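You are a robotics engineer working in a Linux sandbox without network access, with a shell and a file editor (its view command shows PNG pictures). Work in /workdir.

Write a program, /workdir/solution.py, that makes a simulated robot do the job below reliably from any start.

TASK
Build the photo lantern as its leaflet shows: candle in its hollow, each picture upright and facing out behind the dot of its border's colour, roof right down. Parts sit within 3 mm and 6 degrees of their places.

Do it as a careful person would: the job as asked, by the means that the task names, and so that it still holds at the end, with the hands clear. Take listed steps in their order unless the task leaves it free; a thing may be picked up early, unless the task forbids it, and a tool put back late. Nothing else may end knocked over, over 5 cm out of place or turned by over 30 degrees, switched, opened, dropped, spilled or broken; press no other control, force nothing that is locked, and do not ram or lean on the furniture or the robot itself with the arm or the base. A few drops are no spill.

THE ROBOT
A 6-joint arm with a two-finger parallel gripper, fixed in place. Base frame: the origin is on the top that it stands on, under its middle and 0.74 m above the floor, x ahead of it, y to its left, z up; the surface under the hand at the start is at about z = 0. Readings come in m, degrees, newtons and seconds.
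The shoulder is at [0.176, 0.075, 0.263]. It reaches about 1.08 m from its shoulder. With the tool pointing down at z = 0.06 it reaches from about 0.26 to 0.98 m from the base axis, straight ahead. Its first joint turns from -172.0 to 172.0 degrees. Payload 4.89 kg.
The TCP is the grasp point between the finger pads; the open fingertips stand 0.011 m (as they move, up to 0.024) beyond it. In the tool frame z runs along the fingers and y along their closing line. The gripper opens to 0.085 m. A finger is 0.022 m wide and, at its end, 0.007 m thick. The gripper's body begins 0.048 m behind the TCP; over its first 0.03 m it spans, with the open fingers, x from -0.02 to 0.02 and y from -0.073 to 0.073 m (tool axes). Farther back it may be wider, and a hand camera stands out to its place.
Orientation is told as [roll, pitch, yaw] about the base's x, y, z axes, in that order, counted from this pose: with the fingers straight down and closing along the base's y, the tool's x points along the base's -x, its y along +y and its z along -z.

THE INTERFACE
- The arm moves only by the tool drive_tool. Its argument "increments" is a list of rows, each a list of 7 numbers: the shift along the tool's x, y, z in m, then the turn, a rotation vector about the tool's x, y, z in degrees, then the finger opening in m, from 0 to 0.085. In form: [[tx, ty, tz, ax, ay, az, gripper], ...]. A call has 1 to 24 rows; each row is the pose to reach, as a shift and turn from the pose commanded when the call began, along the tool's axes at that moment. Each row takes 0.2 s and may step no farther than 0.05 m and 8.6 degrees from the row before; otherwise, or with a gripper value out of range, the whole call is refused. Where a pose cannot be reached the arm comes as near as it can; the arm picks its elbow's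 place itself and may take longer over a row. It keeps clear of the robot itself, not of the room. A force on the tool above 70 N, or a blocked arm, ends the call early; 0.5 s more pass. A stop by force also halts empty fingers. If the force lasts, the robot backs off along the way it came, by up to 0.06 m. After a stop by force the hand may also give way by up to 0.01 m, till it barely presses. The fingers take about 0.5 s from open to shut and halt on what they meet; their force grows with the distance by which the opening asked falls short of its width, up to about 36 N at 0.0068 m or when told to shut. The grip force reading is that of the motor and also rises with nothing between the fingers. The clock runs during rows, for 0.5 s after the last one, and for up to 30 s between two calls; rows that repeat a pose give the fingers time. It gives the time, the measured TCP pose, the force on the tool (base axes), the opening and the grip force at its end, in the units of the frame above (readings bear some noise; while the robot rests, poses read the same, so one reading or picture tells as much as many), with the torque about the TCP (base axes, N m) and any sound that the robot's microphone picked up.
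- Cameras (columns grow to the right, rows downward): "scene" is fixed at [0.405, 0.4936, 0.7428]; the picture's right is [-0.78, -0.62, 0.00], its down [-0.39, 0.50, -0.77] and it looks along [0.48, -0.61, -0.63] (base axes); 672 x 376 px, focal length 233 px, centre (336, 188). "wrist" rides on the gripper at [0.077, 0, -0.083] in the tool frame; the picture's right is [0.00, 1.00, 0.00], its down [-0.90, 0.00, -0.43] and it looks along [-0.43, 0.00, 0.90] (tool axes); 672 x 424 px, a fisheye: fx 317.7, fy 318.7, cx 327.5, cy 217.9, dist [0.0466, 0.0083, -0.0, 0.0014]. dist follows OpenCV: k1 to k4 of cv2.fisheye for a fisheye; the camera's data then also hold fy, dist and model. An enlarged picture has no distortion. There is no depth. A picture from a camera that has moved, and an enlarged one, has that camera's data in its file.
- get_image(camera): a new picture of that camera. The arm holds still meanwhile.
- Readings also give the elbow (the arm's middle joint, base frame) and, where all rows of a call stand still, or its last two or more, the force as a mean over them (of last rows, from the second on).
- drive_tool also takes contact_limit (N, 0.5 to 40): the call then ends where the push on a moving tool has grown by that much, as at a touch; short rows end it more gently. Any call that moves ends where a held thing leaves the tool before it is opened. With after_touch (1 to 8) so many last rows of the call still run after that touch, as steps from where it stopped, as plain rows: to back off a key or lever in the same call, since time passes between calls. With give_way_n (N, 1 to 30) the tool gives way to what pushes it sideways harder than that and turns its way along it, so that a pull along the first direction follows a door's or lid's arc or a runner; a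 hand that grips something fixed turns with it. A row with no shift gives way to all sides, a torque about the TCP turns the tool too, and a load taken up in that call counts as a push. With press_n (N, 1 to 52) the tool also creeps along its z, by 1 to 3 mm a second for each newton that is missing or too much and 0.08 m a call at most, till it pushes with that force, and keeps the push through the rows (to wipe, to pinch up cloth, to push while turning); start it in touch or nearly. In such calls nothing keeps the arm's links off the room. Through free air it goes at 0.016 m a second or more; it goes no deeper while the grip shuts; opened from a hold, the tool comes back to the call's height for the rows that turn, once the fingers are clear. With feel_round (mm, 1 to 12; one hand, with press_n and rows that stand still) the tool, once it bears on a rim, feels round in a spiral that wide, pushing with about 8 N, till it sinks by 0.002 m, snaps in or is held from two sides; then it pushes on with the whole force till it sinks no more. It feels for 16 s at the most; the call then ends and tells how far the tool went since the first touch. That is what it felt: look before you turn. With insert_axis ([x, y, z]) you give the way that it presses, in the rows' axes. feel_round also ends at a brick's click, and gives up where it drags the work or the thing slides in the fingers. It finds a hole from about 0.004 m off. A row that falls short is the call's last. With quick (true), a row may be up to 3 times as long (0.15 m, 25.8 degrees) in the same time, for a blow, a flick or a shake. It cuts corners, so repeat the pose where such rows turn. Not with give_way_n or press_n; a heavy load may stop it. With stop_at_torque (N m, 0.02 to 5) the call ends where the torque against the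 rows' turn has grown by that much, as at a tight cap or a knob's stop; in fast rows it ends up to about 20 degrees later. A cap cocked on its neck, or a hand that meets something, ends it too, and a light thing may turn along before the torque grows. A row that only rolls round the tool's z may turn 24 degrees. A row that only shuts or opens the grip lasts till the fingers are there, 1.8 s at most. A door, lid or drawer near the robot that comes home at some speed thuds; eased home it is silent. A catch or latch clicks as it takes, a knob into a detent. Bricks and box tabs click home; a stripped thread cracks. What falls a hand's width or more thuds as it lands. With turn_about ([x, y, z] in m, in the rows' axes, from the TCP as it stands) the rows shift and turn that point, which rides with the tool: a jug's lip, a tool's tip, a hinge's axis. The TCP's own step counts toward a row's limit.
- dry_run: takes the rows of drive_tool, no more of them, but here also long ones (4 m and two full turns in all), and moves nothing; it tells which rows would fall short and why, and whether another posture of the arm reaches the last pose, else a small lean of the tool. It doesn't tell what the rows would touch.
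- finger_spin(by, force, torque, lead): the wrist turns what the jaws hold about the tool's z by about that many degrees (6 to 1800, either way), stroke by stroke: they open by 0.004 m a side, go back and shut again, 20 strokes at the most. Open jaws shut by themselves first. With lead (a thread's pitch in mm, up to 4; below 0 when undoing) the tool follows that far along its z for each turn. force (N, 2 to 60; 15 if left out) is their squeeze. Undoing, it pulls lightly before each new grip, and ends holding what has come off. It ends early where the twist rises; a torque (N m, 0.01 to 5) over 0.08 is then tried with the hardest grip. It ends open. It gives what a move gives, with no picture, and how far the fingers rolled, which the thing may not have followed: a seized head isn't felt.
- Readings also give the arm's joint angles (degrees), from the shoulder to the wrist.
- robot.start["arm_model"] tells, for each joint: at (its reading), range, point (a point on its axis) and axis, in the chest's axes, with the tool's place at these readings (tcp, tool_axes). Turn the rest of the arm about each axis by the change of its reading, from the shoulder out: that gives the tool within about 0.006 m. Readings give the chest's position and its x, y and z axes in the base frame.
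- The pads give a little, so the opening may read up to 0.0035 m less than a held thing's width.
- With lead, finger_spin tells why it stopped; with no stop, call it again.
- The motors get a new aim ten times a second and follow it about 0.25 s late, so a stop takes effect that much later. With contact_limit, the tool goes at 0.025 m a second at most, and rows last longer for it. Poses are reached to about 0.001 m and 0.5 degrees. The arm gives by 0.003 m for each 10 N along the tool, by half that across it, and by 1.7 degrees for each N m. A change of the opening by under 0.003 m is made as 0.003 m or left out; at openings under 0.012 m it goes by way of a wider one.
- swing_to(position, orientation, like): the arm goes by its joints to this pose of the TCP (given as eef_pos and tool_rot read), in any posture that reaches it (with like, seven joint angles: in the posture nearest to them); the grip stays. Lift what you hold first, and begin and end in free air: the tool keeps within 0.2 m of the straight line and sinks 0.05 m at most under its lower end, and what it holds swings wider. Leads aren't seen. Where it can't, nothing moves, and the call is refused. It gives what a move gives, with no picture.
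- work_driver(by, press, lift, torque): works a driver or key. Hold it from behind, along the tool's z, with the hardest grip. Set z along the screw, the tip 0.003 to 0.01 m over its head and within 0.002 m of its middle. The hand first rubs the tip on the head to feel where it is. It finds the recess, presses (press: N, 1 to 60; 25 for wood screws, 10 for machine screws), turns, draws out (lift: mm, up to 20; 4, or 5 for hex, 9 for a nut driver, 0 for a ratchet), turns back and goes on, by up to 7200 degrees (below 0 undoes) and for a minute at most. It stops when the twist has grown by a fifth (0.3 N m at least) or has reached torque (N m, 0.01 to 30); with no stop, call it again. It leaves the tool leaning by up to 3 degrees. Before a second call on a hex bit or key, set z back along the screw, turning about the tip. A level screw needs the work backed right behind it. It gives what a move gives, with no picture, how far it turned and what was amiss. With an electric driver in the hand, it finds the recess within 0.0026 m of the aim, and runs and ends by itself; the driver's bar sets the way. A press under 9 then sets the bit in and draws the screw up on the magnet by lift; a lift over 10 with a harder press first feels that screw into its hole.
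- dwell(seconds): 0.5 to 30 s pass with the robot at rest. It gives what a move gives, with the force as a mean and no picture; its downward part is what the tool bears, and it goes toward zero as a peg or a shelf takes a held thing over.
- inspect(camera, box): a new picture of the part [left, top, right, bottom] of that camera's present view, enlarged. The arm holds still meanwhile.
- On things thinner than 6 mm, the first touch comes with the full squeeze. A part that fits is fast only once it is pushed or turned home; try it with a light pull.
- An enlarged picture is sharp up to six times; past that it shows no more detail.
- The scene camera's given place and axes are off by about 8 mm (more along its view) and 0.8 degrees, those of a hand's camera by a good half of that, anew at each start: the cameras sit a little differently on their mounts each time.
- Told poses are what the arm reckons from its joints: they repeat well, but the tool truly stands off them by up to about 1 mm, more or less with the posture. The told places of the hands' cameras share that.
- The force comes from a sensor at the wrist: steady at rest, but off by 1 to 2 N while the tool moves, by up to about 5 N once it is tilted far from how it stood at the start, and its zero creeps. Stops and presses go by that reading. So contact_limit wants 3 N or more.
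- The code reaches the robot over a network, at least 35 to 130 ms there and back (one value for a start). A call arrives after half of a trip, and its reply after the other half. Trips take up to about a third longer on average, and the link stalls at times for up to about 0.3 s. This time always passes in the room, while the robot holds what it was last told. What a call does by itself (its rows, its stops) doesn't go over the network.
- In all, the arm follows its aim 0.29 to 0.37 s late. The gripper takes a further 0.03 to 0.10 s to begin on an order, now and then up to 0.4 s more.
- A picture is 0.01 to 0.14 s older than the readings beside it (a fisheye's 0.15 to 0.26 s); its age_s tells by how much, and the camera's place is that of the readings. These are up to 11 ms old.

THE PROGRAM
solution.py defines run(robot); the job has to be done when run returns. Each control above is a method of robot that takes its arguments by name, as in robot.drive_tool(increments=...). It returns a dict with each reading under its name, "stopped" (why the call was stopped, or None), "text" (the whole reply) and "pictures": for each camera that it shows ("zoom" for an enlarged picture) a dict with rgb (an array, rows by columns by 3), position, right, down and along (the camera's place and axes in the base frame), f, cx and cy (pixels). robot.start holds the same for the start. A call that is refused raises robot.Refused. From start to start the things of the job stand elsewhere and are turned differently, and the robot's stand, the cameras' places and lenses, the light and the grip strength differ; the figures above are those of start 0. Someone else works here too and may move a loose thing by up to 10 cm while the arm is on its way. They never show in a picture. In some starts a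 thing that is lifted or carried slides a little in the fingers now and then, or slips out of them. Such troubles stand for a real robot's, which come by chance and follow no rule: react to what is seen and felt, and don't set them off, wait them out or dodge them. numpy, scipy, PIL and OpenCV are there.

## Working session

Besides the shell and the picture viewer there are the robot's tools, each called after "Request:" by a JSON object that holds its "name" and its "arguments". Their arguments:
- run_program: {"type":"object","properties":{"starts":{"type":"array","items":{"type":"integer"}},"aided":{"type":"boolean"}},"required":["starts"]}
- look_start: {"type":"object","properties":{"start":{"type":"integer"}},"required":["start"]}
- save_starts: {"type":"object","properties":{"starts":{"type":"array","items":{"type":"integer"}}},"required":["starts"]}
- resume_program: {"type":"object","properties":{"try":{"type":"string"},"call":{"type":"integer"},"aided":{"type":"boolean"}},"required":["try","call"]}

Start 0 reads:
clock: 0.0
eef_pos: [0.4838, -0.4033, 0.3404]
tool_rot: [0.0, 0.0, 0.0]
force: [0.0, 0.0, 0.0]
wrist_torque: [0.0, 0.0, 0.0]
grip_width: 0.0852
grasp_force: 0.1
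joint angles: [-56.9, 12.1, 0.0, 92.1, 104.2, 90.0, -56.8]
elbow: [0.115, -0.071, 0.6789]
chest position: [-0.0, 0.0001, 0.2628]
chest axes: [[1.0, 0.0, 0.0], [0.0, 1.0, 0.0], [0.0, 0.0, 1.0]]
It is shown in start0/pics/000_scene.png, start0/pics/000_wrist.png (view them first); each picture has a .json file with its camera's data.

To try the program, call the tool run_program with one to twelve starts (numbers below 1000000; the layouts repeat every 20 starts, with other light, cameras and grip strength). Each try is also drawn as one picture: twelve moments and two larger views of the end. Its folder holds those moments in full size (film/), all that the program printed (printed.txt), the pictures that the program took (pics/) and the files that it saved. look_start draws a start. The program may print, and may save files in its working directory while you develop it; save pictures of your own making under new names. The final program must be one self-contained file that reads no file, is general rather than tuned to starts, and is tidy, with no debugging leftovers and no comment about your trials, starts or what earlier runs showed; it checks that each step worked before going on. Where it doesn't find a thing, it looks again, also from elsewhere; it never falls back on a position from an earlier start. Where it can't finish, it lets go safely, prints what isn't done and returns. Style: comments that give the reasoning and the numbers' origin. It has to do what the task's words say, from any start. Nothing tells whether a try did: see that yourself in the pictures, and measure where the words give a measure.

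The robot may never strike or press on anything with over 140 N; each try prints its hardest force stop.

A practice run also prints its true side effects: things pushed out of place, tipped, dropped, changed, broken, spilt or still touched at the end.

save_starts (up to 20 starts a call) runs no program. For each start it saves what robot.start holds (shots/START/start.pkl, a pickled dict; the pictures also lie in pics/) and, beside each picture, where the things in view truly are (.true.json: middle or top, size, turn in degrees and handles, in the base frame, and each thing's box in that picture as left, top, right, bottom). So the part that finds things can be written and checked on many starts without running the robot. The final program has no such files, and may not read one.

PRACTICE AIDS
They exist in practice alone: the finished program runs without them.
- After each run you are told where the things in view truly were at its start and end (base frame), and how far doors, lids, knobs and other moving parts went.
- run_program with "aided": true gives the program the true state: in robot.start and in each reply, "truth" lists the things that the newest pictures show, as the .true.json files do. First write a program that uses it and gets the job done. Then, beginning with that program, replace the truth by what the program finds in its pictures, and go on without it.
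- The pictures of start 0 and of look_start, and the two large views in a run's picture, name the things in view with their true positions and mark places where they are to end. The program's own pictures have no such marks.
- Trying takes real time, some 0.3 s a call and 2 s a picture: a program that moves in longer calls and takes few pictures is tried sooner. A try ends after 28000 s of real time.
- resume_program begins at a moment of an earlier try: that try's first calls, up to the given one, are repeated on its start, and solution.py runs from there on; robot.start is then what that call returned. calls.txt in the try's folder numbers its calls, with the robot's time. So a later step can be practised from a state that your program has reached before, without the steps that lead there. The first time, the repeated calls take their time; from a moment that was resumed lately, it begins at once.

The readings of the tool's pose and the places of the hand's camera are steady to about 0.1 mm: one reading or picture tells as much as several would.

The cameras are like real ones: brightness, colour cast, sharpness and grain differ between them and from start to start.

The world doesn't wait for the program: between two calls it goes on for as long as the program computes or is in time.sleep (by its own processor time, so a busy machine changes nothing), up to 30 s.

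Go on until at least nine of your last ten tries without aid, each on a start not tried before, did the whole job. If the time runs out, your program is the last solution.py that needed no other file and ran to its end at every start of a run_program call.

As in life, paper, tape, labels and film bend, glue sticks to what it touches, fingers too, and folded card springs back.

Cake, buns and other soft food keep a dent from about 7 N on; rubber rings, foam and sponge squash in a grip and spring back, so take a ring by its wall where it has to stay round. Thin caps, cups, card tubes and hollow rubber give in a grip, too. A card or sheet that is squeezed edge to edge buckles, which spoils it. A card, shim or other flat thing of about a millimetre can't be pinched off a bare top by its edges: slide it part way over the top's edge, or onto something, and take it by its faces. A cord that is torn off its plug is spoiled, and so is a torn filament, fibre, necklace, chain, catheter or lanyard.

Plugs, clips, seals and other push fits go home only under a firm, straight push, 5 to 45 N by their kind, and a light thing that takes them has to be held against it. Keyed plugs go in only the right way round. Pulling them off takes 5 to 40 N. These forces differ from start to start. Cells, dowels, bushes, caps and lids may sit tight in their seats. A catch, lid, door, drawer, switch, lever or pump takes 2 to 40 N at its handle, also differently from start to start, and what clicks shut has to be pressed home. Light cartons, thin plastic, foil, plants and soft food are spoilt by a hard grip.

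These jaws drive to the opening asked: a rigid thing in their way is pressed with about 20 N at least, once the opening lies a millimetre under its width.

```bash
cd /workdir; ls -laR . | head -50; cat start0/pics/*.json; nproc; free -g; python3 -c "import cv2, numpy, scipy; print(cv2.__version__, numpy.__version__, scipy.__version__)"
```

```text
.:
total 16
drwxr-xr-x  4 agent agent 4096 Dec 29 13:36 .
drwxr-xr-x 22 root  root  4096 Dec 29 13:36 ..
drwxr-xr-x  2 agent agent 4096 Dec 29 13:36 pics
drwxr-xr-x  3 agent agent 4096 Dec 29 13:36 start0

./pics:
total 8
drwxr-xr-x 2 agent agent 4096 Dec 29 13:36 .
drwxr-xr-x 4 agent agent 4096 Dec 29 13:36 ..

./start0:
total 12
drwxr-xr-x 3 agent agent 4096 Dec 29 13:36 .
drwxr-xr-x 4 agent agent 4096 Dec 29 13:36 ..
drwxr-xr-x 2 agent agent 4096 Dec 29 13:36 pics

./start0/pics:
total 864
drwxr-xr-x 2 agent agent   4096 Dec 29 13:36 .
drwxr-xr-x 3 agent agent   4096 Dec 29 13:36 ..
-rw-r--r-- 1 agent agent    197 Jan  1  1970 000_scene.json
-rw-r--r-- 1 agent agent 390763 Jan  1  1970 000_scene.png
-rw-r--r-- 1 agent agent    269 Jan  1  1970 000_wrist.json
-rw-r--r-- 1 agent agent 474913 Jan  1  1970 000_wrist.png
{"position": [0.405, 0.4936, 0.7428], "right": [-0.7842, -0.6205, 0.0], "down": [-0.3928, 0.4965, -0.7741], "along": [0.4803, -0.607, -0.6331], "f": 232.9, "cx": 336.0, "cy": 188.0, "age_s": 0.098}{"position": [0.4061, -0.4025, 0.4237], "right": [0.0006, 1.0, 0.0008], "down": [0.9026, -0.0009, 0.4304], "along": [0.4304, 0.0005, -0.9026], "f": 317.7, "cx": 327.5, "cy": 217.9, "fy": 318.7, "dist": [0.0466, 0.0083, -0.0, 0.0014], "model": "fisheye", "age_s": 0.237}2
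               total        used        free      shared  buff/cache   available
Mem:               3           0           3           0           0           3
Swap:              0           0           0
4.12.0 2.3.5 1.16.1
```

View /workdir/start0/pics/000_scene.png

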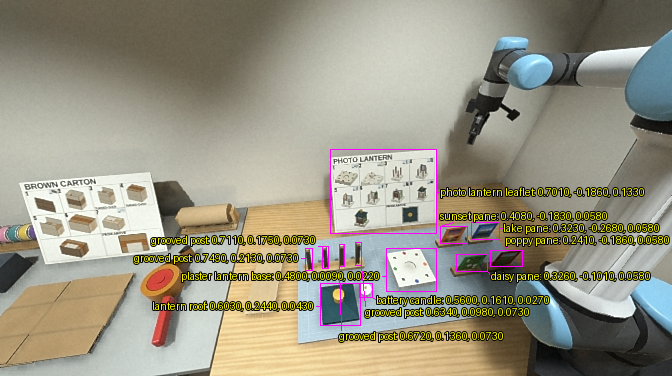

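View /workdir/start0/pics/000_wrist.png

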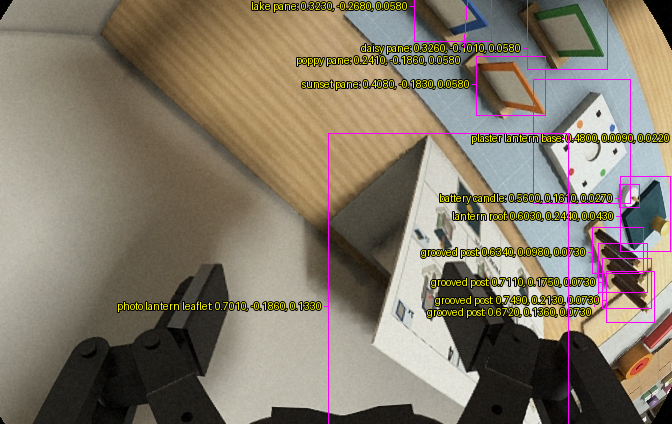

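Request:
{"name": "save_starts", "arguments": {"starts": [0,1,2,3,4,5,6,7,8,9,10,11,12,13,14,15,16,17,18,19]}}

```text
shots/0: start.pkl, pics/000_scene.true.json, pics/000_wrist.true.json
shots/1: start.pkl, pics/000_scene.true.json, pics/000_wrist.true.json
shots/2: start.pkl, pics/000_scene.true.json, pics/000_wrist.true.json
shots/3: start.pkl, pics/000_scene.true.json, pics/000_wrist.true.json
shots/4: start.pkl, pics/000_scene.true.json, pics/000_wrist.true.json
shots/5: start.pkl, pics/000_scene.true.json, pics/000_wrist.true.json
shots/6: start.pkl, pics/000_scene.true.json, pics/000_wrist.true.json
shots/7: start.pkl, pics/000_scene.true.json, pics/000_wrist.true.json
shots/8: start.pkl, pics/000_scene.true.json, pics/000_wrist.true.json
shots/9: start.pkl, pics/000_scene.true.json, pics/000_wrist.true.json
shots/10: start.pkl, pics/000_scene.true.json, pics/000_wrist.true.json
shots/11: start.pkl, pics/000_scene.true.json, pics/000_wrist.true.json
shots/12: start.pkl, pics/000_scene.true.json, pics/000_wrist.true.json
shots/13: start.pkl, pics/000_scene.true.json, pics/000_wrist.true.json
shots/14: start.pkl, pics/000_scene.true.json, pics/000_wrist.true.json
shots/15: start.pkl, pics/000_scene.true.json, pics/000_wrist.true.json
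shots/16: start.pkl, pics/000_scene.true.json, pics/000_wrist.true.json
shots/17: start.pkl, pics/000_scene.true.json, pics/000_wrist.true.json
shots/18: start.pkl, pics/000_scene.true.json, pics/000_wrist.true.json
shots/19: start.pkl, pics/000_scene.true.json, pics/000_wrist.true.json
```

Request:
{"name": "look_start", "arguments": {"start": 1}}

```text
clock: 0.0
eef_pos: [0.4902, -0.0444, 0.277]
tool_rot: [0.0, 0.1, 0.0]
force: [0.0, 0.0, 0.0]
wrist_torque: [0.0, 0.0, 0.0]
grip_width: 0.0853
grasp_force: 0.0
joint angles: [-23.9, -5.8, 0.0, 121.0, 115.1, 90.0, -23.9]
elbow: [0.0231, 0.024, 0.6861]
chest position: [0.0, 0.0001, 0.2628]
chest axes: [[1.0, 0.0, 0.0], [0.0, 1.0, 0.0], [0.0, 0.0, 1.0]]
pictures: runs/002_start1/pics/000_scene.png, runs/002_start1/pics/000_wrist.png
```

```bash
cd /workdir; ls -R shots/0; cat shots/0/pics/000_scene.true.json; echo; python3 -c "
import pickle
s=pickle.load(open('shots/0/start.pkl','rb'))
for k,v in s.items():
    if k!='pictures': print(k, v)
for k,v in s['pictures'].items(): print(k, {a:(b if a!='rgb' else b.shape) for a,b in v.items()})
"; pip list 2>/dev/null
```

```text
shots/0:
pics
start.pkl

shots/0/pics:
000_scene.json
000_scene.png
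000_scene.true.json
000_wrist.json
000_wrist.png
000_wrist.true.json
{"time_s": 0.0, "things": [{"name": "plaster lantern base", "centre": [0.48, 0.009, 0.022], "size": [0.124, 0.124, 0.026], "yaw": 47.0, "tilt": 0, "foot_top_z": [0.009, 0.035], "box": [386, 248, 436, 291]}, {"name": "battery candle", "centre": [0.56, 0.161, 0.027], "size": [0.038, 0.038, 0.035], "yaw": -50.0, "tilt": 0, "foot_top_z": [0.009, 0.044], "box": [359, 283, 372, 297]}, {"name": "grooved post", "centre": [0.749, 0.213, 0.073], "size": [0.014, 0.014, 0.122], "yaw": -135.0, "tilt": 0, "foot_top_z": [0.012, 0.134], "box": [305, 248, 312, 270]}, {"name": "grooved post", "centre": [0.711, 0.175, 0.073], "size": [0.014, 0.014, 0.122], "yaw": -135.0, "tilt": 0, "foot_top_z": [0.012, 0.134], "box": [322, 246, 328, 268]}, {"name": "grooved post", "centre": [0.672, 0.136, 0.073], "size": [0.014, 0.014, 0.122], "yaw": -135.0, "tilt": 0, "foot_top_z": [0.012, 0.134], "box": [339, 244, 344, 266]}, {"name": "grooved post", "centre": [0.634, 0.098, 0.073], "size": [0.014, 0.014, 0.122], "yaw": -135.0, "tilt": 0, "foot_top_z": [0.012, 0.134], "box": [355, 242, 361, 265]}, {"name": "lake pane", "centre": [0.323, -0.268, 0.058], "size": [0.072, 0.003, 0.098], "yaw": -135.0, "tilt": 2, "foot_top_z": [0.009, 0.108], "box": [471, 222, 499, 239]}, {"name": "sunset pane", "centre": [0.408, -0.183, 0.058], "size": [0.072, 0.003, 0.098], "yaw": -135.0, "tilt": 2, "foot_top_z": [0.009, 0.108], "box": [440, 226, 467, 243]}, {"name": "daisy pane", "centre": [0.326, -0.101, 0.058], "size": [0.072, 0.003, 0.098], "yaw": -135.0, "tilt": 2, "foot_top_z": [0.009, 0.108], "box": [456, 254, 487, 271]}, {"name": "poppy pane", "centre": [0.241, -0.186, 0.058], "size": [0.072, 0.003, 0.098], "yaw": -135.0, "tilt": 2, "foot_top_z":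 [0.009, 0.108], "box": [490, 250, 522, 266]}, {"name": "lantern roof", "centre": [0.603, 0.244, 0.043], "size": [0.108, 0.108, 0.067], "yaw": -135.0, "tilt": 0, "foot_top_z": [0.009, 0.076], "box": [320, 283, 360, 325]}, {"name": "photo lantern leaflet", "centre": [0.701, -0.186, 0.133], "size": [0.42, 0.193, 0.265], "yaw": -136.0, "tilt": 0, "foot_top_z": [0.0, 0.265], "box": [330, 149, 436, 233]}]}
stopped None
text clock: 0.0
eef_pos: [0.4838, -0.4033, 0.3404]
tool_rot: [0.0, 0.0, 0.0]
force: [0.0, 0.0, 0.0]
wrist_torque: [0.0, 0.0, 0.0]
grip_width: 0.0852
grasp_force: 0.1
joint angles: [-56.9, 12.1, 0.0, 92.1, 104.2, 90.0, -56.8]
elbow: [0.115, -0.071, 0.6789]
chest position: [-0.0, 0.0001, 0.2628]
chest axes: [[1.0, 0.0, 0.0], [0.0, 1.0, 0.0], [0.0, 0.0, 1.0]]
clock 0.0
eef_pos [0.4838, -0.4033, 0.3404]
tool_rot [0.0, 0.0, 0.0]
force [0.0, 0.0, 0.0]
wrist_torque [0.0, 0.0, 0.0]
grip_width 0.0852
grasp_force 0.1
joint angles [-56.9, 12.1, 0.0, 92.1, 104.2, 90.0, -56.8]
elbow [0.115, -0.071, 0.6789]
chest position [-0.0, 0.0001, 0.2628]
chest axes [[1.0, 0.0, 0.0], [0.0, 1.0, 0.0], [0.0, 0.0, 1.0]]
arm_model {'at': [-56.85, 12.13, 0.0, 92.08, 104.22, 90.0, -56.83], 'range': [[-170.0, 170.0], [-95.0, 112.0], [0.0, 0.0], [2.0, 164.0], [-66.0, 273.0], [-170.0, 170.0], [-175.0, 175.0]], 'point': [[0.06, 0.0, 0.0], [0.1755, 0.0755, 0.0], [0.1755, 0.0755, 0.0], [0.1147, -0.071, 0.4155], [0.3225, -0.3891, 0.3193], [0.4288, -0.3197, 0.3193], [0.4835, -0.4034, 0.2193]], 'axis': [[0.0, 0.0, 1.0], [0.8373, 0.5468, 0.0], [0.0, 0.0, 0.0], [0.8373, 0.5468, 0.0], [-0.8373, -0.5468, 0.0], [-0.5468, 0.8373, -0.0002], [0.0002, -0.0001, -1.0]], 'slides': [False, False, False, False, False, False, False], 'tcp': [0.4835, -0.4035, 0.0773], 'tool_axes': [[-1.0, 0.0004, -0.0002], [0.0004,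 1.0, -0.0001], [0.0002, -0.0001, -1.0]]}
scene {'position': array([0.405 , 0.4936, 0.7428]), 'right': array([-0.7842, -0.6205,  0.    ]), 'down': array([-0.3928,  0.4965, -0.7741]), 'along': array([ 0.4803, -0.607 , -0.6331]), 'f': 232.9, 'cx': 336.0, 'cy': 188.0, 'age_s': 0.098, 'rgb': (376, 672, 3)}
wrist {'position': array([ 0.4061, -0.4025,  0.4237]), 'right': array([6.e-04, 1.e+00, 8.e-04]), 'down': array([ 9.026e-01, -9.000e-04,  4.304e-01]), 'along': array([ 4.304e-01,  5.000e-04, -9.026e-01]), 'f': 317.7, 'cx': 327.5, 'cy': 217.9, 'fy': 318.7, 'dist': array([ 0.0466,  0.0083, -0.    ,  0.0014]), 'model': 'fisheye', 'age_s': 0.237, 'rgb': (424, 672, 3)}
```

View /workdir/runs/002_start1/pics/000_scene.png

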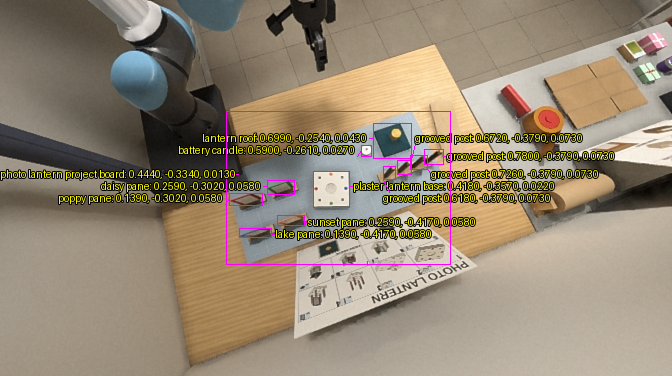

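View /workdir/runs/002_start1/pics/000_wrist.png

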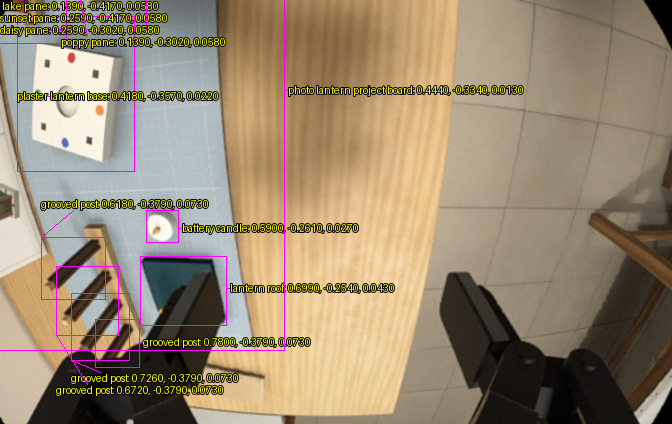

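```bash
cd /workdir; mkdir -p dev view; cat > dev/mont.py <<'E'
import pickle, numpy as np, cv2, json
for cam in ['scene','wrist']:
  for part in range(2):
    ims=[]
    for i in range(part*10,part*10+10):
        s=pickle.load(open(f'shots/{i}/start.pkl','rb'))
        im=s['pictures'][cam]['rgb'].copy()
        cv2.putText(im,str(i),(5,25),0,1,(255,0,0),2)
        ims.append(im)
    while len(ims)<12: ims.append(ims[0]*0)
    m=np.vstack([np.hstack(ims[r*3:r*3+3]) for r in range(4)])
    cv2.imwrite(f'view/{cam}{part}.png',m[...,::-1])
for i in range(20):
    s=pickle.load(open(f'shots/{i}/start.pkl','rb'))
    print(i,s['eef_pos'],s['tool_rot'],s['joint angles'],s['pictures']['scene']['position'],s['pictures']['scene']['f'], s['chest position'])
    T={}
    for c in ['scene','wrist']:
        for t in json.load(open(f'shots/{i}/pics/000_{c}.true.json'))['things']:
            T[(t['name'],tuple(t['centre']))]=t
    for t in T.values(): print('    ',t['name'],t['centre'],t['size'],t['yaw'],t['tilt'],t['foot_top_z']) if i<3 else None
E
python3 dev/mont.py
```

```text
0 [0.4838, -0.4033, 0.3404] [0.0, 0.0, 0.0] [-56.9, 12.1, 0.0, 92.1, 104.2, 90.0, -56.8] [0.405  0.4936 0.7428] 232.9 [-0.0, 0.0001, 0.2628]
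     plaster lantern base [0.48, 0.009, 0.022] [0.124, 0.124, 0.026] 47.0 0 [0.009, 0.035]
     battery candle [0.56, 0.161, 0.027] [0.038, 0.038, 0.035] -50.0 0 [0.009, 0.044]
     grooved post [0.749, 0.213, 0.073] [0.014, 0.014, 0.122] -135.0 0 [0.012, 0.134]
     grooved post [0.711, 0.175, 0.073] [0.014, 0.014, 0.122] -135.0 0 [0.012, 0.134]
     grooved post [0.672, 0.136, 0.073] [0.014, 0.014, 0.122] -135.0 0 [0.012, 0.134]
     grooved post [0.634, 0.098, 0.073] [0.014, 0.014, 0.122] -135.0 0 [0.012, 0.134]
     lake pane [0.323, -0.268, 0.058] [0.072, 0.003, 0.098] -135.0 2 [0.009, 0.108]
     sunset pane [0.408, -0.183, 0.058] [0.072, 0.003, 0.098] -135.0 2 [0.009, 0.108]
     daisy pane [0.326, -0.101, 0.058] [0.072, 0.003, 0.098] -135.0 2 [0.009, 0.108]
     poppy pane [0.241, -0.186, 0.058] [0.072, 0.003, 0.098] -135.0 2 [0.009, 0.108]
     lantern roof [0.603, 0.244, 0.043] [0.108, 0.108, 0.067] -135.0 0 [0.009, 0.076]
     photo lantern leaflet [0.701, -0.186, 0.133] [0.42, 0.193, 0.265] -136.0 0 [0.0, 0.265]
1 [0.4902, -0.0444, 0.277] [0.0, 0.1, 0.0] [-23.9, -5.8, 0.0, 121.0, 115.1, 90.0, -23.9] [ 0.4006 -0.4982  0.7392] 201.6 [0.0, 0.0001, 0.2628]
     plaster lantern base [0.418, -0.357, 0.022] [0.124, 0.124, 0.026] -109.0 0 [0.009, 0.035]
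     battery candle [0.59, -0.261, 0.027] [0.038, 0.038, 0.035] 31.0 0 [0.009, 0.044]
     grooved post [0.78, -0.379, 0.073] [0.014, 0.014, 0.122] -180.0 0 [0.012, 0.134]
     grooved post [0.726, -0.379, 0.073] [0.014, 0.014, 0.122] -180.0 0 [0.012, 0.134]
     grooved post [0.672, -0.379, 0.073] [0.014, 0.014, 0.122] -180.0 0 [0.012, 0.134]
     grooved post [0.618, -0.379, 0.073] [0.014, 0.014, 0.122] -180.0 0 [0.012, 0.134]
     lake pane [0.139, -0.417, 0.058] [0.072, 0.003, 0.098] -180.0 2 [0.009, 0.108]
     sunset pane [0.259, -0.417, 0.058] [0.072, 0.003, 0.098] -180.0 2 [0.009, 0.108]
     daisy pane [0.259, -0.302, 0.058] [0.072, 0.003, 0.098] -180.0 2 [0.009, 0.108]
     poppy pane [0.139, -0.302, 0.058] [0.072, 0.003, 0.098] -180.0 2 [0.009, 0.108]
     lantern roof [0.699, -0.254, 0.043] [0.108, 0.108, 0.067] -180.0 0 [0.009, 0.076]
     photo lantern project board [0.444, -0.334, 0.013] [0.76, 0.34, 0.025] -180.0 0 [0.0, 0.025]
2 [-0.1383, -0.7633, 0.3457] [0.0, 0.0, 0.1] [-114.4, 42.2, 0.0, 46.4, 88.6, 90.0, -114.4] [ 0.0512 -0.6489  0.7391] 201.6 [-0.0001, -0.0001, 0.2629]
     plaster lantern base [0.332, -0.562, 0.022] [0.124, 0.124, 0.026] 93.0 0 [0.009, 0.035]
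     battery candle [0.225, -0.463, 0.027] [0.038, 0.038, 0.035] 120.0 0 [0.009, 0.044]
     grooved post [0.321, -0.171, 0.073] [0.014, 0.014, 0.122] -90.0 0 [0.012, 0.134]
     grooved post [0.321, -0.225, 0.073] [0.014, 0.014, 0.122] -90.0 0 [0.012, 0.134]
     grooved post [0.321, -0.279, 0.073] [0.014, 0.014, 0.122] -90.0 0 [0.012, 0.134]
     grooved post [0.321, -0.333, 0.073] [0.014, 0.014, 0.122] -90.0 0 [0.012, 0.134]
     lake pane [0.359, -0.812, 0.058] [0.072, 0.003, 0.098] -90.0 2 [0.009, 0.108]
     sunset pane [0.359, -0.692, 0.058] [0.072, 0.003, 0.098] -90.0 2 [0.009, 0.108]
     daisy pane [0.244, -0.692, 0.058] [0.072, 0.003, 0.098] -90.0 2 [0.009, 0.108]
     poppy pane [0.244, -0.812, 0.058] [0.072, 0.003, 0.098] -90.0 2 [0.009, 0.108]
     lantern roof [0.196, -0.252, 0.043] [0.108, 0.108, 0.067] -90.0 0 [0.009, 0.076]
3 [0.4392, -0.3028, 0.3284] [0.1, 0.1, 0.0] [-54.6, -1.0, 0.0, 108.4, 107.4, 90.0, -54.7] [0.3952 0.6441 0.7423] 219.4 [0.0001, -0.0002, 0.2629]
4 [0.5087, -0.1148, 0.3584] [0.1, 0.0, 0.0] [-31.2, -5.2, 0.0, 107.9, 102.6, 90.0, -31.2] [0.2244 0.4931 0.5828] 229.2 [-0.0002, -0.0001, 0.2629]
5 [0.5863, -0.0837, 0.3393] [-0.1, 0.2, 0.0] [-23.5, 5.2, 0.0, 100.3, 105.4, 90.1, -23.6] [ 0.3987 -0.4931  0.5817] 223.0 [-0.0, 0.0001, 0.2631]
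6 [0.4582, -0.307, 0.2992] [0.0, 0.0, 0.0] [-53.1, 2.9, 0.0, 109.1, 111.9, 90.0, -53.0] [ 0.4023 -0.4979  0.5795] 255.4 [-0.0002, -0.0, 0.263]
7 [0.3728, -0.267, 0.3354] [0.0, 0.0, 0.0] [-59.5, -12.2, 0.0, 117.1, 105.0, 90.0, -59.5] [0.3932 0.4954 0.7429] 201.6 [-0.0, -0.0001, 0.263]
8 [0.5925, -0.2362, 0.2837] [0.0, 0.0, 0.0] [-37.2, 14.2, 0.0, 98.1, 112.3, 90.0, -37.2] [ 0.4018 -0.4981  0.7393] 265.0 [-0.0001, -0.0001, 0.2631]
9 [0.492, 0.0628, 0.346] [0.0, 0.1, -0.1] [-9.6, -8.7, 0.0, 112.7, 104.0, 90.0, -9.5] [0.2261 0.6437 0.7435] 292.1 [0.0001, -0.0, 0.2629]
10 [0.5002, 0.092, 0.2671] [0.0, 0.0, 0.0] [-5.5, -2.7, 0.0, 119.7, 117.1, 90.0, -5.5] [ 0.4011 -0.4952  0.7402] 224.3 [0.0, 0.0001, 0.263]
11 [0.4279, 0.1724, 0.3105] [-0.1, -0.1, 0.2] [5.9, -11.9, 0.0, 120.7, 108.9, 90.1, 5.7] [0.2245 0.6422 0.7441] 265.8 [-0.0001, -0.0, 0.263]
12 [0.3846, -0.2924, 0.2558] [0.0, 0.0, 0.0] [-59.9, -3.7, 0.0, 122.6, 118.9, 90.0, -59.8] [ 0.3987 -0.4958  0.74  ] 294.0 [-0.0, 0.0001, 0.2627]
13 [0.2974, -0.3766, 0.3319] [0.0, 0.0, -0.1] [-75.3, -7.0, 0.0, 113.4, 106.5, 90.0, -75.2] [ 0.4009 -0.494   0.581 ] 230.8 [-0.0002, 0.0, 0.263]
14 [0.3945, -0.2213, 0.3571] [-0.1, -0.1, 0.0] [-53.0, -14.6, 0.0, 115.7, 101.2, 90.0, -53.1] [ 0.0567 -0.6482  0.7416] 255.3 [0.0002, -0.0, 0.2631]
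15 [0.5596, 0.0886, 0.3282] [0.0, 0.1, 0.0] [-5.3, 2.1, 0.0, 105.3, 107.3, 90.0, -5.2] [ 0.3987 -0.4957  0.74  ] 237.5 [-0.0001, -0.0001, 0.2631]
16 [0.5887, -0.2489, 0.3402] [-0.1, -0.1, 0.0] [-38.5, 12.0, 0.0, 92.3, 104.4, 90.0, -38.5] [ 0.4    -0.4992  0.739 ] 231.3 [0.0001, 0.0, 0.263]
17 [0.5334, -0.2194, 0.3267] [0.0, 0.0, 0.0] [-39.7, 4.1, 0.0, 103.4, 107.5, 90.0, -39.7] [ 0.4022 -0.4942  0.5811] 219.1 [-0.0001, -0.0001, 0.2629]
18 [0.0975, -0.6189, 0.2637] [0.0, 0.0, 0.0] [-99.0, 20.1, 0.0, 93.5, 113.6, 90.0, -99.0] [ 0.3984 -0.4988  0.7392] 263.5 [0.0001, -0.0, 0.263]
19 [0.4946, -0.2345, 0.318] [0.0, 0.0, 0.0] [-44.1, 0.7, 0.0, 108.4, 109.0, 90.0, -44.2] [0.3979 0.4922 0.5827] 277.8 [-0.0, -0.0, 0.2629]
```

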